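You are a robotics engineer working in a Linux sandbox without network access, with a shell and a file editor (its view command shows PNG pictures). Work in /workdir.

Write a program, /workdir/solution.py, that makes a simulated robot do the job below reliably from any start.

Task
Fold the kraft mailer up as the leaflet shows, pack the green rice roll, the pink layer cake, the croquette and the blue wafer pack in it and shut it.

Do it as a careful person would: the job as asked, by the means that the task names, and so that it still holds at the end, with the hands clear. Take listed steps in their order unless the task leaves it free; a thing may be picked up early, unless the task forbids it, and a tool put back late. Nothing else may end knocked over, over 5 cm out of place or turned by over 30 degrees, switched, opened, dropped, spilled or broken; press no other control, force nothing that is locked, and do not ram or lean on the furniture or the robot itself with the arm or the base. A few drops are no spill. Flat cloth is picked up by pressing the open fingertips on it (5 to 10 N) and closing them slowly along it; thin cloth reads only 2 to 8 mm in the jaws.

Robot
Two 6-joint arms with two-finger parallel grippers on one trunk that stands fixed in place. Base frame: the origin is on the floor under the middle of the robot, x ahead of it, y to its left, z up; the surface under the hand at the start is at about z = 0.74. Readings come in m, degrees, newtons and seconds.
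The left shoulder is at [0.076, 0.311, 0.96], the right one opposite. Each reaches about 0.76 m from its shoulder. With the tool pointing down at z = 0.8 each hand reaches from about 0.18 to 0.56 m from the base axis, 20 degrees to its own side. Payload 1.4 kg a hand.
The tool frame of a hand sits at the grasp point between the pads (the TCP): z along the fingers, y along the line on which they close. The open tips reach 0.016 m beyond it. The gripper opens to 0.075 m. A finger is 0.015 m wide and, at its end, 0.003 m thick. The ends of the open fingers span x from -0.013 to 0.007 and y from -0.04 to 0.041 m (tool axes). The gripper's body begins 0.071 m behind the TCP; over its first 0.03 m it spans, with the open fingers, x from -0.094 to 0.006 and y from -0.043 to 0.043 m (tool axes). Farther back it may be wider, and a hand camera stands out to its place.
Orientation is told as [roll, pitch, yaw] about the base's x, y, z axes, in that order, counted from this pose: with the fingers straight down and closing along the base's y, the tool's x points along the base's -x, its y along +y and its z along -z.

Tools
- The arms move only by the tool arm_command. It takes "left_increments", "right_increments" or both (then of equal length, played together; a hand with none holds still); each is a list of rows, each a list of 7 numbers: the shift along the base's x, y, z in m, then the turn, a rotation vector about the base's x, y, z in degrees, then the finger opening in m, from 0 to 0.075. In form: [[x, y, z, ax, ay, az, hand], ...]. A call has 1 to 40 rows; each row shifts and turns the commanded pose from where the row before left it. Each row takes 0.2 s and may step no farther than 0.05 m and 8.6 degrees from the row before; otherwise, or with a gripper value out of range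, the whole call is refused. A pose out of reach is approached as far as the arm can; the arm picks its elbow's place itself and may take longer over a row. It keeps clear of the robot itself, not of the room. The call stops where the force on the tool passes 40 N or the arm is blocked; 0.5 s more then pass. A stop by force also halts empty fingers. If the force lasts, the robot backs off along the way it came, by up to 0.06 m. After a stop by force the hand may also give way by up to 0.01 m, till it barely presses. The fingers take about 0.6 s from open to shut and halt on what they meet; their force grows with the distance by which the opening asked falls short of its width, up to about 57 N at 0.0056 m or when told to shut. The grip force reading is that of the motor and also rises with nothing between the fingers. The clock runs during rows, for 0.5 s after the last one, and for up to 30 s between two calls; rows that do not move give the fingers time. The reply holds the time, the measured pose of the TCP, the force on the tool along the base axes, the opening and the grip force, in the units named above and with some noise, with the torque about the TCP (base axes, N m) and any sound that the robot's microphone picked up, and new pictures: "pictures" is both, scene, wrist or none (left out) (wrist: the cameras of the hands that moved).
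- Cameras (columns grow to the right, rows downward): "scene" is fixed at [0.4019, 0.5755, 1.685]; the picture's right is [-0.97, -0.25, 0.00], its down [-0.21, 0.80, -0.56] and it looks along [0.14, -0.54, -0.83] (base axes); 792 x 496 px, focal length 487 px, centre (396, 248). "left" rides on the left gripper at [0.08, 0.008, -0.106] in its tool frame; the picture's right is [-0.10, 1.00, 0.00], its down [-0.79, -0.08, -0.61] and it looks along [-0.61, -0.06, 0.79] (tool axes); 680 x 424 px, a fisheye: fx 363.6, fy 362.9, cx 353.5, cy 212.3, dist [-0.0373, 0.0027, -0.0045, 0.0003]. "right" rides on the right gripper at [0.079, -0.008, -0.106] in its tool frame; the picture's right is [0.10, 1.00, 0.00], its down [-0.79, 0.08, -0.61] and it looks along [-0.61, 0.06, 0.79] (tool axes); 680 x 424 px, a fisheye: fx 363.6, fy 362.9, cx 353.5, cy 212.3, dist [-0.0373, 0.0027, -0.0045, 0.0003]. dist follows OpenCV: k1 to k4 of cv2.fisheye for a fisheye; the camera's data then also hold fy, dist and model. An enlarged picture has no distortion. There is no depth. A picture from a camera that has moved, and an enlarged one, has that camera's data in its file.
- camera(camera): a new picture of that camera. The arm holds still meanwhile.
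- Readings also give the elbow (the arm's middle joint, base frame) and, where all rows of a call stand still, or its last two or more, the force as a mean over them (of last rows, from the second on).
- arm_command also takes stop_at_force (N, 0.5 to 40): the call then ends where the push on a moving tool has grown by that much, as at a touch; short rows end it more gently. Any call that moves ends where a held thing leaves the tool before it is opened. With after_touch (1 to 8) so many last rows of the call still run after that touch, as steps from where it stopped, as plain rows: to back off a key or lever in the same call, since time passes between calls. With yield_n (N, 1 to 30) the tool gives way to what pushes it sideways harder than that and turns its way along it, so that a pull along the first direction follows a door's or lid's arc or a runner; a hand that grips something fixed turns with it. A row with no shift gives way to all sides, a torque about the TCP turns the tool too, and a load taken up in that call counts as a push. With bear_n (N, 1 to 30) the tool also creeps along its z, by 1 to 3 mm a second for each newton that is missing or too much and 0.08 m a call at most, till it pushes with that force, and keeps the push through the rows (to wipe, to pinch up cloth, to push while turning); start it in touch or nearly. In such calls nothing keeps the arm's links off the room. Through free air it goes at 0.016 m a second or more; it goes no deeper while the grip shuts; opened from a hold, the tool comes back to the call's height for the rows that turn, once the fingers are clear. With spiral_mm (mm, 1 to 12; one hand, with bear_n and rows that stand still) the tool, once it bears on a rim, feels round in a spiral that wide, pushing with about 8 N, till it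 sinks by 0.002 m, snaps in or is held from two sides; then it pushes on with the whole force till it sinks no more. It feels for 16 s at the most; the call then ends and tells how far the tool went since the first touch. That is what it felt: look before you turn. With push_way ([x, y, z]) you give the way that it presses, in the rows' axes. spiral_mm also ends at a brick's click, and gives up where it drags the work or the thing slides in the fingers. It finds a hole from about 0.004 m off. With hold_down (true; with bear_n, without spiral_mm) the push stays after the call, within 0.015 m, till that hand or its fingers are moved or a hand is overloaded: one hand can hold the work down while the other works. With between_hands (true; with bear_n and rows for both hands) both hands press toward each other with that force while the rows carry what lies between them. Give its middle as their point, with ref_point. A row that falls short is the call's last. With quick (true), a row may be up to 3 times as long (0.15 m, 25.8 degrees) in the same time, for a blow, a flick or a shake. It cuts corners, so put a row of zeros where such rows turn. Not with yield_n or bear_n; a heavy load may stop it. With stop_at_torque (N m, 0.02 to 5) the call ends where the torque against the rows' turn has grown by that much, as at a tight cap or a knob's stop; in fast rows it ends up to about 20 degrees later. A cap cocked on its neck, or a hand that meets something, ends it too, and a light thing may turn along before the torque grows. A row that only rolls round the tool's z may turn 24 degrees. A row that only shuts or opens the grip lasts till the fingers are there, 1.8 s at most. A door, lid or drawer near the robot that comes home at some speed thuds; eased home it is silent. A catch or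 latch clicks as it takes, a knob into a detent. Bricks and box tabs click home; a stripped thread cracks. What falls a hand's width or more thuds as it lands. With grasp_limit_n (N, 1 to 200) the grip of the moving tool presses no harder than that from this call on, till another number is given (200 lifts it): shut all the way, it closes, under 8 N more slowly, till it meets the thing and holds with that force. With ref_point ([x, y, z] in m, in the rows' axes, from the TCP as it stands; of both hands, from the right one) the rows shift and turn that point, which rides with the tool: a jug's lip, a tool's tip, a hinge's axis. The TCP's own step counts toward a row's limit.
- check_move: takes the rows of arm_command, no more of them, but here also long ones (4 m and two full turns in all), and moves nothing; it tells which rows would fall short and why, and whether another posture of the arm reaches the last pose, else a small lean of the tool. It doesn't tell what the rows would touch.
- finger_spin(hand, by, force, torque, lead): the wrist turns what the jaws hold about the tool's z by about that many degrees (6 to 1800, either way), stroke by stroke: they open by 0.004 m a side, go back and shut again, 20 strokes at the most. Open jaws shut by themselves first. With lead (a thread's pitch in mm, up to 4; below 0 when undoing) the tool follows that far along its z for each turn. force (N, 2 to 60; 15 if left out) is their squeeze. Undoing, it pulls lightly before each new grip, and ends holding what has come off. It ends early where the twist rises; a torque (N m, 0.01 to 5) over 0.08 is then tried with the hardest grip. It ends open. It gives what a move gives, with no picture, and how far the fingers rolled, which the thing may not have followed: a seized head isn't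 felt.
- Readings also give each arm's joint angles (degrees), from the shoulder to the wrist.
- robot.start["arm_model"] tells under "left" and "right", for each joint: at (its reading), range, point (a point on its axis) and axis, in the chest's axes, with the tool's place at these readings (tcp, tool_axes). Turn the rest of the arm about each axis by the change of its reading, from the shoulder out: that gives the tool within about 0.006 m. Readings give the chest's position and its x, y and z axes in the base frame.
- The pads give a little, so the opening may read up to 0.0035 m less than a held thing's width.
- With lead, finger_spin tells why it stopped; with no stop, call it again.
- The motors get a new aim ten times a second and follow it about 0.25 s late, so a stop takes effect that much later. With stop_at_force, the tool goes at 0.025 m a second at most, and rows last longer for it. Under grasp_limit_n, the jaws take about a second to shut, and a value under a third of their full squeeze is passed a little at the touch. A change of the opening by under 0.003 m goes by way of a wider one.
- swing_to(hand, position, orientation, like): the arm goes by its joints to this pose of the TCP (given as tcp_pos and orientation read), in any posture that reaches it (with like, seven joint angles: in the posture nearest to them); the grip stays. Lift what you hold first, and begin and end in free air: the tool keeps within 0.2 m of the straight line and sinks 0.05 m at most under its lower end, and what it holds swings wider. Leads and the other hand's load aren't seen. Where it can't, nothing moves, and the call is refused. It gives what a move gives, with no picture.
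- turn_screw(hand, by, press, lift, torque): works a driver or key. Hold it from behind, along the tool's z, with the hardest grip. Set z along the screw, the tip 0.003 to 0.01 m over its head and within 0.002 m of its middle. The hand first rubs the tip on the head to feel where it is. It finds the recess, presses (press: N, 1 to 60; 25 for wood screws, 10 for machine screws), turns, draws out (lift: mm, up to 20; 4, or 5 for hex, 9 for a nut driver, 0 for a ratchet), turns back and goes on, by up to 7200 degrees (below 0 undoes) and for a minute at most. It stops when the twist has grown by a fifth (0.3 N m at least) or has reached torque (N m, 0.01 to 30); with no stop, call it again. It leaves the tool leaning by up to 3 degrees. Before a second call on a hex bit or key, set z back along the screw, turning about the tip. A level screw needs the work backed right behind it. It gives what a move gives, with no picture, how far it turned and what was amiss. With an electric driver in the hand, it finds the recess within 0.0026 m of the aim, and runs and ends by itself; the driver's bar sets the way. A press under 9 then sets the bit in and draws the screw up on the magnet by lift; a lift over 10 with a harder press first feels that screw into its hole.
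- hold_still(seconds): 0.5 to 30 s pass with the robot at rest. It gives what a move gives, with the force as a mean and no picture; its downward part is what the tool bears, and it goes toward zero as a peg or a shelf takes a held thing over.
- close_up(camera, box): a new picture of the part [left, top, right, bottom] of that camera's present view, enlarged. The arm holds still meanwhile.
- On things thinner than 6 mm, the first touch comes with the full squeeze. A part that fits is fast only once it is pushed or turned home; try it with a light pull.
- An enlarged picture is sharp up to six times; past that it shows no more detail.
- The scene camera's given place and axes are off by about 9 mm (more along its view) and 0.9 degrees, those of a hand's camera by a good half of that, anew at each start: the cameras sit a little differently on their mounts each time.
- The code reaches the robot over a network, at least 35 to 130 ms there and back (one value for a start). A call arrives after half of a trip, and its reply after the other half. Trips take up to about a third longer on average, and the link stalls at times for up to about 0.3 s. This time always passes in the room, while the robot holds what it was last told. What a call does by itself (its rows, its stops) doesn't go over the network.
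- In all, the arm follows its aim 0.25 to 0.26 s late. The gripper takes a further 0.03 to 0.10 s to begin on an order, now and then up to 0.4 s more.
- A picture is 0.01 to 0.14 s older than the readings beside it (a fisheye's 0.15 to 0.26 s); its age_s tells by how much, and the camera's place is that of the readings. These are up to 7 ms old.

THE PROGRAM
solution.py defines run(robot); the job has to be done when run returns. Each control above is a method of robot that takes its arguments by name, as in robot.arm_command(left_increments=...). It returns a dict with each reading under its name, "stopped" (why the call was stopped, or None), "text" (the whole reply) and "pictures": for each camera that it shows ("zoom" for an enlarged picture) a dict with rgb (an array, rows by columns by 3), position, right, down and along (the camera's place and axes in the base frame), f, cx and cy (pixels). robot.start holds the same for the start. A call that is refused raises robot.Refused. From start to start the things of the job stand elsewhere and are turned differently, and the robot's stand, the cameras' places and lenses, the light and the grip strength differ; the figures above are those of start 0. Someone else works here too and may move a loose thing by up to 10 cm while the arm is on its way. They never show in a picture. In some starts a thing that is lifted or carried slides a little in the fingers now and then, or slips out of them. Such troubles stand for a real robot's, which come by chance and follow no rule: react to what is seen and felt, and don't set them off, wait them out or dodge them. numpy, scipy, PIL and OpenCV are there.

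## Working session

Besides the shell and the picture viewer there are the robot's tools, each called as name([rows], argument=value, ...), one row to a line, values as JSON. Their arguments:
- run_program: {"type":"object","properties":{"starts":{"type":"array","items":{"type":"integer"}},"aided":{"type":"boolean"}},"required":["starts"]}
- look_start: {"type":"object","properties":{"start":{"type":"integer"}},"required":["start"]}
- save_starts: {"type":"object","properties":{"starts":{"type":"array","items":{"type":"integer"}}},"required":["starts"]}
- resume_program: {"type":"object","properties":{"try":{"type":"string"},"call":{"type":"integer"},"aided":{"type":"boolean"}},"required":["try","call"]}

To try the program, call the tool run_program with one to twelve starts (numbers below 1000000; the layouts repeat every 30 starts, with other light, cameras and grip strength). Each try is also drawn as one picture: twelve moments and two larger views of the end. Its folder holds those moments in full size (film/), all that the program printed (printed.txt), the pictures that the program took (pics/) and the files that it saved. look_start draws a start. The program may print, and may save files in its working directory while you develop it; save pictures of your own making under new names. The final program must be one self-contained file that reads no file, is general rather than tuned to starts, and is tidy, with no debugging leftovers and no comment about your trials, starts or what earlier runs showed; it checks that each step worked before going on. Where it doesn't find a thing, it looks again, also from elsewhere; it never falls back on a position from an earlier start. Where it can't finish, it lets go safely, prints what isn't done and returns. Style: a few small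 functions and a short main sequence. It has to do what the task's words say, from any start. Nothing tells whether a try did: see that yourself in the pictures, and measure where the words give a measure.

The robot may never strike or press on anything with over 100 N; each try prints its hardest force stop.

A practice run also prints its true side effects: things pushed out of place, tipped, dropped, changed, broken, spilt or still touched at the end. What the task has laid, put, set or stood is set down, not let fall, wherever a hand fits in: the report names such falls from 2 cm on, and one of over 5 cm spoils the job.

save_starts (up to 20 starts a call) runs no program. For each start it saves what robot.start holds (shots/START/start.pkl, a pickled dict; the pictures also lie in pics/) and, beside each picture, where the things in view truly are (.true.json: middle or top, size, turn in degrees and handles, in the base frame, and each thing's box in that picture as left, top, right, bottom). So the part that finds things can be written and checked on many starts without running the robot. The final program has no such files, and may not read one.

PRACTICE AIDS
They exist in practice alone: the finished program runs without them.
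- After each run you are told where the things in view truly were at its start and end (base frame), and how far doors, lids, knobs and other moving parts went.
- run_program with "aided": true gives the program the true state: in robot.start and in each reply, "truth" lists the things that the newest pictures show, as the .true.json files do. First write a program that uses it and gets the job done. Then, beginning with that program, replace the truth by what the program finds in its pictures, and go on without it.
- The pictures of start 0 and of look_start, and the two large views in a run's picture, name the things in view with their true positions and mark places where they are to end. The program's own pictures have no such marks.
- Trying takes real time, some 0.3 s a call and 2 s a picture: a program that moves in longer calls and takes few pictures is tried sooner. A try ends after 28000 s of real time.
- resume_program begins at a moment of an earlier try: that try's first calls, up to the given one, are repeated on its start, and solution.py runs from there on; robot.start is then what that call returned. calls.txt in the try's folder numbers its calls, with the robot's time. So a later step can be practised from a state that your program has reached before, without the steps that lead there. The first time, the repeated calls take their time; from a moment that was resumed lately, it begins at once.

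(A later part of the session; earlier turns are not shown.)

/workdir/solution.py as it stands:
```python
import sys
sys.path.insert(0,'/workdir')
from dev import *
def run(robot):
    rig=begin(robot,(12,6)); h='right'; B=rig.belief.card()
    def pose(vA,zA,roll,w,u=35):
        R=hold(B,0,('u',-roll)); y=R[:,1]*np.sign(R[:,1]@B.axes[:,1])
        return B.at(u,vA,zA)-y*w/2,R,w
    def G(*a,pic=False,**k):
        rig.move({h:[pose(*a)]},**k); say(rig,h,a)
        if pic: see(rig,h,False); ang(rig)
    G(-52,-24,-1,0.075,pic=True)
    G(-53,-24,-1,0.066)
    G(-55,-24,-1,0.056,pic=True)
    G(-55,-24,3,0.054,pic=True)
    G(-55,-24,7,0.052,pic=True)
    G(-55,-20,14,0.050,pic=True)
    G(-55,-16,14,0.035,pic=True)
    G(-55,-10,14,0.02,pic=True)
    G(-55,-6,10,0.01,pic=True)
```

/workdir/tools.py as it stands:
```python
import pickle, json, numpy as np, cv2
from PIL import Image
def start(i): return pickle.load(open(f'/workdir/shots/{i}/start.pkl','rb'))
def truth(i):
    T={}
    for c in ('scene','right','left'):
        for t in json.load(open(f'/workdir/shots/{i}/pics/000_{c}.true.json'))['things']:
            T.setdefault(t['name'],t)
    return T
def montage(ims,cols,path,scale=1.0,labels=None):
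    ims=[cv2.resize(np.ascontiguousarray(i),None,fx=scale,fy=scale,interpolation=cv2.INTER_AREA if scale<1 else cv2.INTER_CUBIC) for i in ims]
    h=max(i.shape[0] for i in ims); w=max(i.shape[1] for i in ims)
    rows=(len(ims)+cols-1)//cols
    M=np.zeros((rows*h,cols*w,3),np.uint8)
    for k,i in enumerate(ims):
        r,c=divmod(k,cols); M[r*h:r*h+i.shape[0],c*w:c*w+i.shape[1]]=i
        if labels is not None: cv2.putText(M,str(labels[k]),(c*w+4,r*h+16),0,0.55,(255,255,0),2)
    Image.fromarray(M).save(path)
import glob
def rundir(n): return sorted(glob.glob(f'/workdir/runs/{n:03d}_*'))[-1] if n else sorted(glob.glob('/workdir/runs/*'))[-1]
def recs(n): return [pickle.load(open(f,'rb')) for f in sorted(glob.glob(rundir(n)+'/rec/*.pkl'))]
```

View /workdir/tmp/v.png

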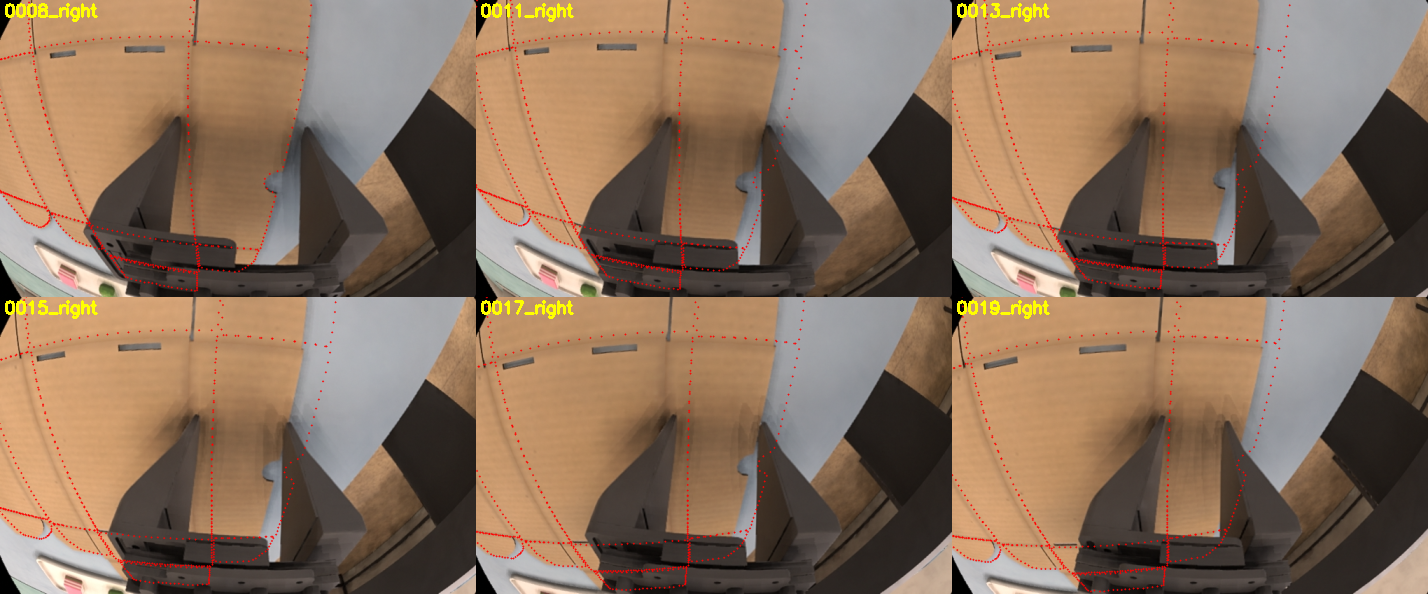

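```bash
cd /workdir; ls; ls runs; wc -l src/*.py dev.py tools.py solution.py; cat src/a_geom.py src/b_card.py
```

```text
__pycache__
dev.py
kin.py
lib.py
mont.py
pics
runs
shots
solution.py
src
start0
t1.py
t2.py
t3.py
t4.py
t5.py
t6.py
t7.py
tmp
tools.py
vis0.py
003_start3
004_start15
005_start15
006_start15
007_start15
008_start15
009_start22
010_start15
011_start15
012_start15
013_start15
  121 src/a_geom.py
  131 src/b_card.py
  200 src/c_belief.py
  103 src/d_rig.py
   80 dev.py
   21 tools.py
   20 solution.py
  676 total
"""Fold the kraft mailer, pack the four snacks in it and shut it.

Lengths on the mailer are in millimetres in its own frame: u along the front wall, v from the
front wall towards the lid, z up from the table. All else is in metres in the robot's base frame.
"""
import cv2
import numpy as np
from scipy.spatial.transform import Rotation

TABLE = 0.74
HANDS = ('left', 'right')
UP = np.array([0.0, 0.0, 1.0])
DOWN = np.diag([-1.0, 1.0, -1.0])
TIP = 0.016


class Failed(Exception):
    """A step could not be brought off."""


# ---------------------------------------------------------------- geometry

def turn(vector):
    return Rotation.from_rotvec(np.asarray(vector, float)).as_matrix()


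def spin(axis, degrees):
    axis = np.asarray(axis, float)
    return turn(axis / np.linalg.norm(axis) * np.radians(degrees))


def rotvec(matrix):
    return Rotation.from_matrix(matrix).as_rotvec()


def unit(v):
    v = np.asarray(v, float)
    return v / (np.linalg.norm(v, axis=-1, keepdims=True) + 1e-12)


def wrap(degrees):
    return (degrees + 180.0) % 360.0 - 180.0


def project(cam, points):
    d = np.asarray(points) - cam['position']
    x, y, z = d @ cam['right'], d @ cam['down'], d @ cam['along']
    if cam.get('model') == 'fisheye':
        r = np.hypot(x, y) + 1e-12
        t = np.arctan2(r, z)
        scale = t * np.polyval([*cam['dist'][::-1], 1.0], np.minimum(t * t, 2.0)) / r
    else:
        scale = 1.0 / np.maximum(z, 1e-3)
    return np.stack([cam['cx'] + cam['f'] * x * scale, cam['cy'] + cam.get('fy', cam['f']) * y * scale], -1)


def rays(cam, pixels):
    pixels = np.asarray(pixels, float)
    x = (pixels[..., 0] - cam['cx']) / cam['f']
    y = (pixels[..., 1] - cam['cy']) / cam.get('fy', cam['f'])
    z = np.ones_like(x)
    if cam.get('model') == 'fisheye':
        t = d = np.hypot(x, y) + 1e-12
        for _ in range(8):
            t = d / np.polyval([*cam['dist'][::-1], 1.0], t * t)
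        x, y, z = x / d * np.sin(t), y / d * np.sin(t), np.cos(t)
    return unit(np.stack([x, y, z], -1) @ np.array([cam['right'], cam['down'], cam['along']]))


def on_plane(cam, pixels, z):
    d = rays(cam, pixels)
    return cam['position'] + d * ((z - cam['position'][2]) / np.minimum(d[..., 2:], -1e-3))


def sample(image, pixels):
    """Bilinear values of a picture at pixel places of any shape; zero outside it."""
    xy = np.asarray(pixels, np.float32)
    flat = xy.reshape(-1, 2) - 0.5
    flat = np.concatenate([flat, np.zeros((-len(flat) % 512 or 512, 2), np.float32)]).reshape(-1, 512, 2)
    values = cv2.remap(image, flat, None, cv2.INTER_LINEAR, borderMode=cv2.BORDER_CONSTANT)
    return values.reshape((-1,) + image.shape[2:])[:xy.size // 2].reshape(xy.shape[:-1] + image.shape[2:])


class Chain:
    """The kinematics of one arm."""
    JOINTS = [0, 1, 3, 4, 5, 6]

    def __init__(self, model, chest):
        self.zero = np.radians(model['at'])[self.JOINTS]
        self.limits = np.radians(model['range'])[self.JOINTS]
        self.points = np.array(model['point'])[self.JOINTS] + chest
        self.axes = unit(np.array(model['axis'])[self.JOINTS])
        self.tcp = np.array(model['tcp']) + chest
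        self.tool = Rotation.from_matrix(np.array(model['tool_axes']).T).as_matrix()

    def forward(self, q):
        """TCP, tool axes, and a point on and the direction of each joint's axis."""
        R, t, points, axes = np.eye(3), np.zeros(3), [], []
        for point, axis, r in zip(self.points, self.axes, turn(self.axes * (q - self.zero)[:, None])):
            points.append(R @ point + t)
            axes.append(R @ axis)
            t, R = R @ (point - r @ point) + t, R @ r
        return R @ self.tcp + t, R @ self.tool, np.array(points), np.array(axes)

    def jacobian(self, q, point):
        _, _, points, axes = self.forward(q)
        return np.vstack([np.cross(axes, point - points).T, axes.T])

    def inverse(self, p, R, q):
        """Joint angles for a pose, searched from q, and by how far they miss it."""
        for _ in range(50):
            p0, R0, points, axes = self.forward(q)
            error = np.r_[p - p0, 0.2 * rotvec(R @ R0.T)]
            if np.linalg.norm(error) < 2e-5:
                break
            J = np.vstack([np.cross(axes, p0 - points).T, 0.2 * axes.T])
            step = np.linalg.solve(J.T @ J + 1e-4 * np.eye(6), J.T @ error)
            q = np.clip(q + step * min(1.0, 0.4 / (np.abs(step).max() + 1e-12)), *self.limits.T)
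        return q, np.linalg.norm(error)


# ---------------------------------------------------------------- the mailer

def mirrored(half):
    return half + [(-u, v) for u, v in half[::-1] if u]


def die_cut():
    """Each panel's parent, a point on its crease, the way it points from there, and its outline."""
    panels = {
        'base': (None, (0, 0), (0, 1), mirrored([(91.7, -58), (91.7, 58)])),
        'front': ('base', (0, -58), (0, -1),
                  mirrored([(0, -108.5), (5, -109.5), (9.2, -113.6), (11, -118.9), (89.4, -118.9), (89.4, -58)])),
        'back': ('base', (0, 58), (0, 1), mirrored([(89.4, 58), (89.4, 120)])),
        'lid': ('back', (0, 120), (0, 1), mirrored([(83.3, 120), (83.3, 233.8)])),
        'tuck': ('lid', (0, 233.8), (0, 1),
                 mirrored([(79.5, 233.8), (79.5, 267), (78, 276.5), (72.6, 284.6), (65.9, 289.1), (58.2, 290.7)])),
    }
    ear = [(89.4, 59.7), (139, 59.7), (142.8, 64), (142.8, 101.7), (118, 115.8), (89.4, 117.8)]
    for s, side in ((-1, 'L'), (1, 'R')):
        for name, parent, outline in (
                ('front ear', 'front', [(u, -v) for u, v in ear]),
                ('back ear', 'back', ear),
                ('outer', 'base', [(91.7, -58), (153.7, -58), (153.7, 58), (91.7, 58)]),
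                ('top', 'outer ' + side, [(153.7, -55.5), (158.6, -55.3), (158.6, 55.3), (153.7, 55.5)]),
                ('inner', 'top ' + side, [(158.6, -55.3), (218.2, -52.3), (218.2, -41), (220.2, -40), (220.2, -21),
                                          (218.2, -20), (218.2, 20), (220.2, 21), (220.2, 40), (218.2, 41),
                                          (218.2, 52.3), (158.6, 55.3)]),
                ('wing', 'lid', [(83.3, 122.2), (92, 123.3), (100.4, 127), (110.2, 134), (121, 145.4),
                                 (129.2, 156.4), (137.3, 169.5), (137.3, 209.5), (83.3, 229.5)])):
            panels[f'{name} {side}'] = (parent, (s * outline[0][0], 0), (s, 0), [(s * u, v) for u, v in outline])
    return panels


PANELS = die_cut()
NAMES = list(PANELS)
CREASES = NAMES[1:]
HALF_CARD = 0.0008


def rim_samples(step=6.0):
    """Points along every panel's rim in the flat blank, their outward directions, and their panels."""
    points, normals, owners = [], [], []
    for k, (_, _, _, outline) in enumerate(PANELS.values()):
        corners = np.array(outline, float)
        sense = np.sign(cv2.contourArea(corners.astype(np.float32), True))
        for a, b in zip(corners, np.roll(corners, -1, 0)):
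            n = int(np.linalg.norm(b - a) / step + 0.4)
            for i in range(n):
                points.append([*(a + (b - a) * (i + 0.5) / n), 0.0])
                normals.append(sense * unit([b[1] - a[1], a[0] - b[0], 0.0]))
                owners.append(k)
    return np.array(points) / 1000, np.array(normals), np.array(owners)


def panel_map():
    """The number of the panel at each half millimetre of the flat blank, or -1."""
    image = np.full((1200, 1200), -1, np.int16)
    for k, (_, _, _, outline) in enumerate(PANELS.values()):
        cv2.fillPoly(image, [np.round((np.array(outline) + 300) * 2).astype(np.int32)], k)
    return image


def lineage():
    """Which creases carry which panels."""
    table = np.zeros((len(NAMES), len(CREASES)), bool)
    for k, name in enumerate(NAMES):
        while name != 'base':
            table[k, CREASES.index(name)] = True
            name = PANELS[name][0]
    return table


RIM, RIM_OUT, RIM_PANEL = rim_samples()
PANEL_MAP = panel_map()
CARRIES = lineage()


class Card:
    """The mailer at a given place (x, y, yaw) with given crease angles, in radians."""

    def __init__(self, state):
        self.origin = np.array([state[0], state[1], TABLE])
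        self.yaw = np.degrees(state[2])
        self.axes = turn(UP * state[2])
        self.angle = dict(zip(CREASES, np.degrees(state[3:])))
        R, t, self.pivots, self.hinges = [self.axes], [self.origin + UP * HALF_CARD], [], []
        for name, angle in zip(CREASES, state[3:]):
            parent, point, way, _ = PANELS[name]
            k = NAMES.index(parent)
            point, axis = np.array([*point, 0.0]) / 1000, np.array([way[1], -way[0], 0.0])
            r = turn(axis * angle)
            self.pivots.append(R[k] @ point + t[k])
            self.hinges.append(R[k] @ axis)
            R.append(R[k] @ r)
            t.append(self.pivots[-1] - R[-1] @ point)
        self.R, self.t = np.array(R), np.array(t)

    def at(self, u, v, z):
        return self.origin + self.axes @ np.array([u, v, z]) / 1000

    def local(self, point):
        return 1000 * (point - self.origin) @ self.axes

    def on(self, panel, u, v, lift=0.0):
        """Where a point of the flat blank now is; lift is towards the panel's inner face."""
        k = NAMES.index(panel)
        return self.R[k] @ np.array([u, v, lift]) / 1000 + self.t[k]

    def rim(self):
        R = self.R[RIM_PANEL]
        return (np.einsum('nij,nj->ni', R, RIM) + self.t[RIM_PANEL], np.einsum('nij,nj->ni', R, RIM_OUT), R[:, :, 2])

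    def hit(self, eye, directions):
        """The first panel that each ray meets (-1 for none), and how far off."""
        eyes = np.einsum('kji,kj->ki', self.R, eye - self.t)
        d = np.einsum('kji,nj->kni', self.R, directions)
        reach = -eyes[:, None, 2] / np.where(np.abs(d[..., 2]) < 1e-9, 1e-9, d[..., 2])
        cell = np.clip((eyes[:, None, :2] + reach[..., None] * d[..., :2]) * 2000 + 600.5, 0, 1199).astype(int)
        inside = (PANEL_MAP[cell[..., 1], cell[..., 0]] == np.arange(len(NAMES))[:, None]) & (reach > 0)
        reach = np.where(inside, reach, np.inf)
        return np.where(inside.any(0), reach.argmin(0), -1), reach.min(0)

    def motion(self, points, panels):
        """How points of the given panels move with the place and with each crease."""
        J = np.zeros((len(points), 3 + len(CREASES), 3))
        J[:, 0, 0] = J[:, 1, 1] = 1.0
        J[:, 2] = np.cross(UP, points - self.origin)
        J[:, 3:] = np.cross(self.hinges, points[:, None] - np.array(self.pivots)) * CARRIES[panels][..., None]
        return J
```

```bash
cd /workdir; cat src/c_belief.py src/d_rig.py
```

```text
# ---------------------------------------------------------------- seeing

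def warmth(rgb):
    """How much redder than blue each pixel is, and how bright."""
    image = cv2.GaussianBlur(rgb.astype(np.float32), (0, 0), 0.8)
    return (image[..., 0] - image[..., 2]) / (image[..., 0] + image[..., 2] + 40), image.mean(2)


def finger_apex(picture, guess, zoom=4, half=48):
    """The pixel at the very end of the dark finger near the guessed pixel, or None."""
    x0, y0 = int(guess[0] - half), int(guess[1] - half)
    grey = picture['rgb'][y0:y0 + 2 * half + 20, x0:x0 + 2 * half].astype(np.float32).max(2)
    grey = cv2.resize(cv2.GaussianBlur(grey, (0, 0), 0.6), None, fx=zoom, fy=zoom, interpolation=cv2.INTER_CUBIC)
    level = 0.6 * np.percentile(grey, 3) + 0.4 * np.percentile(grey, 70)
    for _ in range(2):
        dark = cv2.morphologyEx((grey < level).astype(np.uint8), cv2.MORPH_OPEN, np.ones((2 * zoom, 2 * zoom)))
        n, labels, stats, _ = cv2.connectedComponentsWithStats(dark)
        blobs = [k for k in range(1, n) if 6 * zoom < stats[k, 1] < len(grey) - 12 * zoom
                 and stats[k, 1] + stats[k, 3] == len(grey)]
        if not blobs:
            return None
        ys, xs = np.nonzero(labels == max(blobs, key=lambda k: stats[k, 4]))
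        top = ys.min()
        x = xs[ys < top + 3 * zoom].mean()
        beyond = grey[top - 6 * zoom:top - 3 * zoom, max(0, int(x) - 4 * zoom):int(x) + 4 * zoom]
        level = 0.5 * (grey[top + 6 * zoom, int(x)] + np.median(beyond))
    return np.array([x0 + (x + 0.5) / zoom, y0 + top / zoom])


class Belief:
    """One Kalman filter for the errors of both arms and all cameras, and for the mailer's place and creases.

    Each joint has a fixed error, one that drifts as it turns, and play that trails its last motion.
    A posture is an array of two rows: the joints' readings, and the side (-1 to 1) their play is on.
    """
    FIXED = {'left': slice(0, 6), 'right': slice(24, 30)}
    DRIFT = {'left': slice(6, 12), 'right': slice(30, 36)}
    PLAY = {'left': slice(12, 18), 'right': slice(36, 42)}
    MOUNT = {'left': slice(18, 24), 'right': slice(42, 48), 'scene': slice(48, 54)}
    CARD = slice(54, 57 + len(CREASES))
    DRIFT_SD = np.radians([0.5, 0.4, 0.4, 0.5, 0.5, 0.5])

    def __init__(self, chains):
        self.chains = chains
        self.x = np.zeros(self.CARD.stop)
        sd = np.full(len(self.x), 1e-3)
        for hand in HANDS:
            sd[self.FIXED[hand]] = np.radians([1.0, 1.5, 1.5, 2.0, 2.0, 2.0])
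            sd[self.DRIFT[hand]] = self.DRIFT_SD
            self.x[self.PLAY[hand]], sd[self.PLAY[hand]] = np.radians(0.2), np.radians(0.15)
            sd[self.MOUNT[hand]] = [0.005] * 3 + [0.009] * 3
        sd[self.MOUNT['scene']] = [0.01] * 3 + [0.014] * 3
        self.P = np.diag(sd ** 2)
        self.seen_from = {}

    def card(self, x=None):
        return Card((self.x if x is None else x)[self.CARD])

    def index(self, crease):
        return self.CARD.start + 3 + CREASES.index(crease)

    def loosen(self, mm, degrees):
        """The mailer may have been shifted and turned by about so much."""
        k = np.arange(3) + self.CARD.start
        self.P[k, k] += np.array([mm / 1000, mm / 1000, np.radians(degrees)]) ** 2

    def expect(self, crease, degrees, give):
        k = self.index(crease)
        self.x[k], self.P[k], self.P[:, k] = np.radians(degrees), 0.0, 0.0
        self.P[k, k] = np.radians(give) ** 2

    def doubt(self, crease):
        return np.degrees(np.sqrt(self.P[self.index(crease), self.index(crease)]))

    def kept(self, hand, q):
        """How much of each joint's changing error still holds at q."""
        moved = np.abs(q - self.seen_from.get(hand, q))
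        return np.exp(-0.5 * (moved / 0.9) ** 2 - moved / 6.0)

    def advance(self, hand, q):
        keep, k = 0.995 * self.kept(hand, q), self.DRIFT[hand]
        self.x[k] *= keep
        self.P[k] *= keep[:, None]
        self.P[:, k] *= keep
        self.P[k, k] += np.diag(self.DRIFT_SD ** 2 * (1 - keep ** 2))
        self.seen_from[hand] = q

    def joint_error(self, hand, posture, x=None):
        x = self.x if x is None else x
        return x[self.FIXED[hand]] + self.kept(hand, posture[0]) * x[self.DRIFT[hand]] - posture[1] * x[self.PLAY[hand]]

    def correction(self, hand, posture, x=None):
        """The rigid motion that takes the hand from where it is read to where it truly is."""
        p0, R0, _, _ = self.chains[hand].forward(posture[0])
        p1, R1, _, _ = self.chains[hand].forward(posture[0] + self.joint_error(hand, posture, x))
        R = R1 @ R0.T
        return R, p1 - R @ p0

    def camera(self, picture, x=None):
        """The picture with its camera's true pose, and how that pose changes with the state."""
        x = self.x if x is None else x
        name, posture = picture['camera'], picture.get('posture')
        axes = np.array([picture['right'], picture['down'], picture['along']]).T
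        mount = x[self.MOUNT[name]]
        position, axes = picture['position'] + axes @ mount[:3], axes @ turn(mount[3:])
        J = np.zeros((6, len(x)))
        if name in HANDS:
            R, t = self.correction(name, posture, x)
            position, axes = R @ position + t, R @ axes
            J[:, self.FIXED[name]] = J[:, self.DRIFT[name]] = self.chains[name].jacobian(posture[0], position)
            J[:, self.PLAY[name]] = -J[:, self.FIXED[name]] * posture[1]
        J[:, self.MOUNT[name]] = np.kron(np.eye(2), axes)
        return dict(picture, position=position, right=axes[:, 0], down=axes[:, 1], along=axes[:, 2]), J

    def calibrate_mount(self, picture, tcp, tool, opening):
        """Find the hand camera's place on the gripper from both fingertips in its picture."""
        k = self.MOUNT[picture['camera']]
        tips = tcp + np.array([[0.0055, s * (opening / 2 + 0.0016), 0.0155] for s in (-1, 1)]) @ tool.T
        axes = np.array([picture['right'], picture['down'], picture['along']]).T

        def pixels(mount):
            right, down, along = (axes @ turn(mount[3:])).T
            return project(dict(picture, position=picture['position'] + axes @ mount[:3],
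                                right=right, down=down, along=along), tips).ravel()

        found = [finger_apex(picture, guess) for guess in pixels(self.x[k]).reshape(2, 2)]
        if found[0] is None or found[1] is None:
            return False
        x, J = self.x, np.zeros((4, len(self.x)))
        for _ in range(3):
            J[:, k] = np.array([pixels(x[k] + d) - pixels(x[k]) for d in 1e-5 * np.eye(6)]).T / 1e-5
            surprise = np.ravel(found) - pixels(x[k]) + J @ (x - self.x)
            S = J @ self.P @ J.T + 0.4 ** 2 * np.eye(4)
            gain = self.P @ J.T @ np.linalg.inv(S)
            x = self.x + gain @ surprise
        if surprise @ np.linalg.solve(S, surprise) > 25:
            return False
        self.x, self.P = x, self.P - gain @ J @ self.P
        return True

    def outline(self, picture, x):
        """The mailer's outline in a picture: pixels, outward normals, and their rates of change with the state."""
        cam, Jcam = self.camera(picture, x)
        card = self.card(x)
        points, out, faces = card.rim()
        sight = unit(points - cam['position'])
        away = unit(np.cross(sight, np.cross(out, faces)))
        away *= np.sign(np.sum(away * out, 1))[:, None]
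        points = points + HALF_CARD * faces * np.sign(np.sum(away * faces, 1))[:, None]
        pixels = project(cam, points)
        height, width = picture['rgb'].shape[:2]
        keep = (np.abs(pixels - [width / 2, height / 2]) < [width / 2 - 3, height / 2 - 3]).all(1)
        keep &= sight @ cam['along'] > 0.3
        for gap in (0.001, 0.003):
            keep &= card.hit(cam['position'], unit(points + gap * away - cam['position']))[0] < 0
        points, pixels, away, panels = points[keep], pixels[keep], away[keep], RIM_PANEL[keep]
        rate = np.stack([project(cam, points + d) - pixels for d in 1e-5 * np.eye(3)], -1) / 1e-5
        along = unit(np.einsum('nij,nj->ni', rate, np.cross(out, faces)[keep]))
        normal = along[:, ::-1] * [1, -1]
        normal *= np.sign(np.einsum('ni,nij,nj->n', normal, rate, away))[:, None]
        G = np.einsum('ni,nij->nj', normal, rate)
        J = -np.hstack([G, np.cross(points - cam['position'], G)]) @ Jcam
        J[:, self.CARD] = np.einsum('nkj,nj->nk', card.motion(points, panels), G)
        return pixels, normal, J, panels

    def update(self, picture):
        """Fit the state to the card's edges in a picture. Returns how many edge points agreed."""
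        if picture['camera'] in HANDS:
            self.advance(picture['camera'], picture['posture'][0])
        warm, light = warmth(picture['rgb'])
        x, spread = self.x, self.P
        information = np.linalg.inv(self.P)
        for tolerance in (6.0, 4.0, 2.5, 1.5, 1.0, 0.8):
            pixels, normal, J, panels = self.outline(picture, x)
            if len(pixels) < 10:
                return 0
            reach = np.minimum(2.5 * np.sqrt(np.einsum('ni,ij,nj->n', J, spread, J)) + 2 * tolerance, 70)
            steps = np.arange(-int(reach.max()) - 5, int(reach.max()) + 5.5, 0.5)
            line = pixels[:, None] + steps[None, :, None] * normal[:, None]
            w, lit = sample(warm, line), sample(light, line) > 45
            edge = (w[:, 6:-10] - w[:, 10:-6]) * (lit[:, :-16] & lit[:, 16:] & (w[:, :-16] > 0.09) & (w[:, 16:] < 0.02))
            steps = steps[8:-8]
            edge *= np.abs(steps) <= reach[:, None]
            peak = (edge[:, 1:-1] >= edge[:, :-2]) & (edge[:, 1:-1] > edge[:, 2:]) & (edge[:, 1:-1] > 0.04)
            nearest = np.where(peak, np.abs(steps[1:-1]), np.inf).argmin(1) + 1
            ok = peak.any(1)
            if ok.sum() < 10:
                return 0
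            offset, Jk = steps[nearest][ok], J[ok]
            step = np.zeros_like(x)
            for scale in np.geomspace(max(np.median(np.abs(offset)), tolerance), tolerance, 6):
                weight = 1 / (1 + ((offset - Jk @ step) / scale) ** 2) ** 2 / (1.5 * scale) ** 2
                spread = np.linalg.inv(information + (Jk.T * weight) @ Jk)
                step = spread @ (Jk.T @ (weight * offset) - information @ (x - self.x))
            x = x + step
        self.x, self.P = x, (spread + spread.T) / 2
        self.trace = (pixels, pixels[ok] + offset[:, None] * normal[ok], np.abs(offset - Jk @ step) < 2)
        return int(np.sum(np.abs(offset - Jk @ step) < 2))


# ---------------------------------------------------------------- moving

class Hand:
    """One arm's readings and the pose that it was last told."""
    LAG = np.radians([0.18, 0.45, 0.42, 0.35, 0.22, 0.22])

    def __init__(self, name, belief, reply):
        self.name, self.belief, self.chain = name, belief, belief.chains[name]
        self.sense = np.zeros(6)
        self.read(reply)
        self.told_opening = float(np.clip(self.opening, 0, 0.075))
        self.settle()

    def read(self, reply):
        self.q = np.radians(reply[self.name + '_joint angles'])[Chain.JOINTS]
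        self.tcp = np.array(reply[self.name + '_tcp_pos'])
        self.tool = Rotation.from_euler('xyz', reply[self.name + '_orientation'], degrees=True).as_matrix() @ DOWN
        self.force = np.array(reply[self.name + '_wrist_force'])
        self.opening = reply[self.name + '_gripper_width']

    def settle(self):
        """Take it that the arm has been told to stay where it is."""
        self.told = (self.tcp, self.tool)
        self.aim = self.pose()
        self.aim_q = self.q + self.belief.joint_error(self.name, self.posture())

    def posture(self):
        return np.array([self.q, self.sense])

    def pose(self):
        """Where the point between the fingertips truly is, and the tool's axes."""
        R, t = self.belief.correction(self.name, self.posture())
        return R @ (self.tcp + TIP * self.tool[:, 2]) + t, R @ self.tool

    def steer(self, tip, R):
        """The TCP pose to ask for so that the fingertips truly come to tip, friction and play allowed for."""
        q, miss = self.chain.inverse(tip - TIP * R[:, 2], R, self.aim_q)
        self.sense = np.clip(self.sense + (q - self.aim_q) / np.radians(0.25), -1, 1)
        self.aim, self.aim_q, self.miss = (tip, R), q, miss
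        q = q - self.belief.joint_error(self.name, np.array([q, self.sense])) + self.sense * self.LAG
        return self.chain.forward(np.clip(q, *self.chain.limits.T))[:2]


class Rig:
    """The robot, moved by where its fingertips are truly to go."""

    def __init__(self, robot):
        self.robot = robot
        start = robot.start
        self.belief = Belief({h: Chain(start['arm_model'][h], np.array(start['chest position'])) for h in HANDS})
        self.hands = {h: Hand(h, self.belief, start) for h in HANDS}

    def take(self, reply):
        for hand in self.hands.values():
            hand.read(reply)
        self.reply = reply
        return reply

    def picture(self, camera):
        picture = dict(self.robot.camera(camera=camera)['pictures'][camera], camera=camera)
        if camera in HANDS:
            picture['posture'] = self.hands[camera].posture()
        return picture

    def move(self, paths, speed=0.03, turning=7.5, rest=0, **options):
        """Lead each named hand through its list of (tip, axes, opening); None keeps what it had.

        The lists are played together. speed and turning are the most for one row.
        """
        rows = {name: [] for name in paths}
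        for k in range(max(len(path) for path in paths.values())):
            legs, count = {}, 1
            for name, path in paths.items():
                hand = self.hands[name]
                tip, R, opening = path[min(k, len(path) - 1)]
                tip, R = hand.aim[0] if tip is None else tip, hand.aim[1] if R is None else R
                opening = hand.told_opening if opening is None else opening
                swing = rotvec(R @ hand.aim[1].T)
                shift = tip - TIP * R[:, 2] - hand.aim[0] + TIP * hand.aim[1][:, 2]
                count = max(count, np.linalg.norm(shift) / speed, np.degrees(np.linalg.norm(swing)) / turning)
                legs[name] = (*hand.aim, hand.told_opening, tip, swing, opening)
            count = int(np.ceil(count - 1e-6))
            for name, (tip0, R0, opening0, tip, swing, opening) in legs.items():
                hand = self.hands[name]
                for s in np.arange(1, count + 1) / count:
                    p, R = hand.steer(tip0 + s * (tip - tip0), turn(s * swing) @ R0)
                    shift, angle = p - hand.told[0], np.degrees(rotvec(R @ hand.told[1].T))
                    cut = min(1.0, 0.049 / (np.linalg.norm(shift) + 1e-9), 8.5 / (np.linalg.norm(angle) + 1e-9))
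                    hand.told = (hand.told[0] + cut * shift, turn(np.radians(cut * angle)) @ hand.told[1])
                    hand.told_opening = float(np.clip(opening0 + s * (opening - opening0), 0, 0.075))
                    rows[name].append([*map(float, cut * shift), *map(float, cut * angle), hand.told_opening])
        for name in paths:
            rows[name] += [[0.0] * 6 + [self.hands[name].told_opening]] * rest
        for first in range(0, len(next(iter(rows.values()))), 40):
            chunk = {name + '_increments': rows[name][first:first + 40] for name in paths}
            reply = self.take(self.robot.arm_command(**chunk, pictures='none', **options))
            if reply['stopped']:
                for name in paths:
                    self.hands[name].settle()
                return False
        return True
```

```bash
cd /workdir; cat dev.py tools.py mont.py solution.py
```

```text
"""loads the parts of the program into one namespace"""
import glob as _g
for _f in sorted(_g.glob('/workdir/src/*.py')):
    exec(compile(open(_f).read(),_f,'exec'),globals())
np.set_printoptions(precision=1,suppress=True,linewidth=220)
def tag(r,name,key=None):
    p=dict(r['pictures'][key or name],camera=name)
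    if name in HANDS: p['q']=np.radians(r[name+'_joint angles'])[Chain.JOINTS]
    return p
def toolR(o): return Rotation.from_euler('xyz',o,degrees=True).as_matrix()@DOWN
def overlay(bel,pic,trace=True):
    im=pic['rgb'].copy(); cam,_=bel.camera(pic); card=bel.card()
    P,_,_=card.rim(); d=P-cam['position']; L=np.linalg.norm(d,axis=1)
    vis=card.hit(cam['position'],d/L[:,None])[1]>L-0.003
    for a in project(cam,P[vis&(d@cam['along']>0.02)]): cv2.circle(im,(int(a[0]),int(a[1])),1,(255,0,0),-1)
    if trace and getattr(bel,'trace',None) is not None:
        for a,g in zip(*bel.trace[1:]): cv2.circle(im,(int(a[0]),int(a[1])),1,(0,255,0) if g else (255,255,0),-1)
    return im
import pickle,os,time
from PIL import Image
class Proxy:
    """counts calls, keeps replies and the truth, saves the state for resuming"""
    def __init__(s,robot): s.r=robot; s.start=robot.start; s.n=0; s.truth={}; s.seen={}; s.Refused=robot.Refused; s.rig=None; s.note(robot.start)
    def note(s,r):
        if r.get('pictures') and r.get('truth'):
            s.seen={t['name'].replace('kraft mailer ',''):t for t in r['truth']}; s.truth.update(s.seen)
    def __getattr__(s,k):
        if k.startswith('__'): raise AttributeError(k)
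        def f(**kw):
            r=getattr(s.r,k)(**kw); s.n+=1; s.note(r)
            os.makedirs('rec',exist_ok=True); pickle.dump(dict(r,call=k,kw=kw),open(f'rec/{s.n:04d}.pkl','wb'))
            odd=[l for l in r['text'].split('\n') if not l.startswith(('clock','left_','right_','left joints','right joints','chest'))]
            if k not in('camera','close_up') and (odd or r['stopped']): print('  !',s.n,r['stopped'] or '',' | '.join(odd)[:330])
            return r
        return f
def checkpoint(rig,name=''):
    px=rig.robot; rig.robot=None; os.makedirs('ck',exist_ok=True)
    pickle.dump((rig,px.n,px.truth),open(f'ck/{px.n}.pkl','wb')); rig.robot=px
    if name: print('== ck',px.n,name,'t=%.0f'%rig.reply['clock'])
def begin(robot,resume=None):
    px=Proxy(robot)
    if resume:
        rig,px.n,px.truth=pickle.load(open(_g.glob(f'/workdir/runs/{resume[0]:03d}_*/ck/{resume[1]}.pkl')[0],'rb')); rig.robot=px
        return rig
    return Rig(px)
def short(n): return ''.join(w[0] for w in n.split())
TRUE={'front wall':'front','back wall':'back','lid':'lid','tuck flap':'tuck'}
for _s,_S in (('left','L'),('right','R')):
    for _a,_b in (('front ear','front ear'),('back ear','back ear'),('outer wall','outer'),('wall top','top'),('inner wall','inner'),('lid wing','wing')): TRUE[f'{_s} {_a}']=f'{_b} {_S}'
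def ang(rig):
    s=rig.robot.seen; m=s.get('kraft mailer',{})
    print('    T',m.get('centre'),m.get('yaw'),m.get('tilt'),{TRUE[n]:t['now'] for n,t in s.items() if 'now' in t and abs(t['now'])>0.5})
def adopt(rig,place=False):
    """copy the true crease angles (and place) into the belief"""
    b=rig.belief
    for n,t in rig.robot.seen.items():
        if 'now' in t: b.expect(TRUE[n],t['now'],0.3)
def hold(card,yaw,*tilts):
    """tool down with the camera towards azimuth yaw of the box frame, then tilted about box axes"""
    R=spin(UP,yaw-180)@DOWN
    for ax,d in tilts: R=spin({'u':[1,0,0],'v':[0,1,0],'z':UP}[ax],d)@R
    return card.axes@R
def say(rig,h,tag=''):
    H=rig.hands[h]; c=rig.belief.card(); p,R=H.pose()
    print(rig.robot.n,tag,h[0],'tip',c.local(p),'aim',c.local(H.aim[0]),'rot',np.degrees(rotvec(R@H.aim[1].T))@c.axes,'F',H.force@c.axes,'w %.1f'%(1000*H.opening),'MISS %.3f'%H.miss if getattr(H,'miss',0)>1e-3 else '')
def see(rig,cam,use=True):
    p=rig.picture(cam); rig.belief.trace=None
    if use=='truth': adopt(rig)
    n=rig.belief.update(p) if use else 0
    os.makedirs('ov',exist_ok=True); Image.fromarray(overlay(rig.belief,p)).save(f'ov/{rig.robot.n:04d}_{cam}.png'); checkpoint(rig)
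    return p
def quickstart(robot):
    rig=begin(robot); b=rig.belief; m=rig.robot.truth['kraft mailer']
    b.x[54:57]=[*m['centre'][:2],np.radians(m['yaw'])]; b.loosen(1,0.3)
    b.update(dict(robot.start['pictures']['scene'],camera='scene'))
    rig.move({h:[(np.array([0.36,s*0.16,0.9]),spin(UP,-s*35)@DOWN,0.075)] for h,s in (('left',1),('right',-1))},rest=1)
    for h in HANDS:
        p=rig.picture(h); H=rig.hands[h]
        print(h,b.calibrate_mount(p,H.tcp,H.tool,H.opening),b.update(p))
    return rig
import pickle, json, numpy as np, cv2
from PIL import Image
def start(i): return pickle.load(open(f'/workdir/shots/{i}/start.pkl','rb'))
def truth(i):
    T={}
    for c in ('scene','right','left'):
        for t in json.load(open(f'/workdir/shots/{i}/pics/000_{c}.true.json'))['things']:
            T.setdefault(t['name'],t)
    return T
def montage(ims,cols,path,scale=1.0,labels=None):
    ims=[cv2.resize(np.ascontiguousarray(i),None,fx=scale,fy=scale,interpolation=cv2.INTER_AREA if scale<1 else cv2.INTER_CUBIC) for i in ims]
    h=max(i.shape[0] for i in ims); w=max(i.shape[1] for i in ims)
    rows=(len(ims)+cols-1)//cols
    M=np.zeros((rows*h,cols*w,3),np.uint8)
    for k,i in enumerate(ims):
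        r,c=divmod(k,cols); M[r*h:r*h+i.shape[0],c*w:c*w+i.shape[1]]=i
        if labels is not None: cv2.putText(M,str(labels[k]),(c*w+4,r*h+16),0,0.55,(255,255,0),2)
    Image.fromarray(M).save(path)
import glob
def rundir(n): return sorted(glob.glob(f'/workdir/runs/{n:03d}_*'))[-1] if n else sorted(glob.glob('/workdir/runs/*'))[-1]
def recs(n): return [pickle.load(open(f,'rb')) for f in sorted(glob.glob(rundir(n)+'/rec/*.pkl'))]
#!/usr/bin/env python3
import sys,glob,os
from tools import *
# usage: mont.py run(or 'last') pattern cols scale [from to]
run=sys.argv[1]
if run=='last': run=sorted(glob.glob('/workdir/runs/*'))[-1]
elif not os.path.isdir(run): run=sorted(glob.glob(f'/workdir/runs/{int(run):03d}_*'))[-1]
fs=sorted(sum([glob.glob(f'{run}/pics/*{p}*.png') if not p.startswith('@') else glob.glob(f'{run}/{p[1:]}*.png') for p in sys.argv[2].split(',')],[]))
if len(sys.argv)>5: fs=fs[int(sys.argv[5]):int(sys.argv[6])]
print(run,[os.path.basename(f)[:-4] for f in fs])
montage([np.array(Image.open(f).convert('RGB')) for f in fs],int(sys.argv[3]),'/workdir/tmp/v.png',float(sys.argv[4]),[os.path.basename(f)[:-4] for f in fs])
import sys
sys.path.insert(0,'/workdir')
from dev import *
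def run(robot):
    rig=begin(robot,(12,6)); h='right'; B=rig.belief.card()
    def pose(vA,zA,roll,w,u=35):
        R=hold(B,0,('u',-roll)); y=R[:,1]*np.sign(R[:,1]@B.axes[:,1])
        return B.at(u,vA,zA)-y*w/2,R,w
    def G(*a,pic=False,**k):
        rig.move({h:[pose(*a)]},**k); say(rig,h,a)
        if pic: see(rig,h,False); ang(rig)
    G(-52,-24,-1,0.075,pic=True)
    G(-53,-24,-1,0.066)
    G(-55,-24,-1,0.056,pic=True)
    G(-55,-24,3,0.054,pic=True)
    G(-55,-24,7,0.052,pic=True)
    G(-55,-20,14,0.050,pic=True)
    G(-55,-16,14,0.035,pic=True)
    G(-55,-10,14,0.02,pic=True)
    G(-55,-6,10,0.01,pic=True)
```

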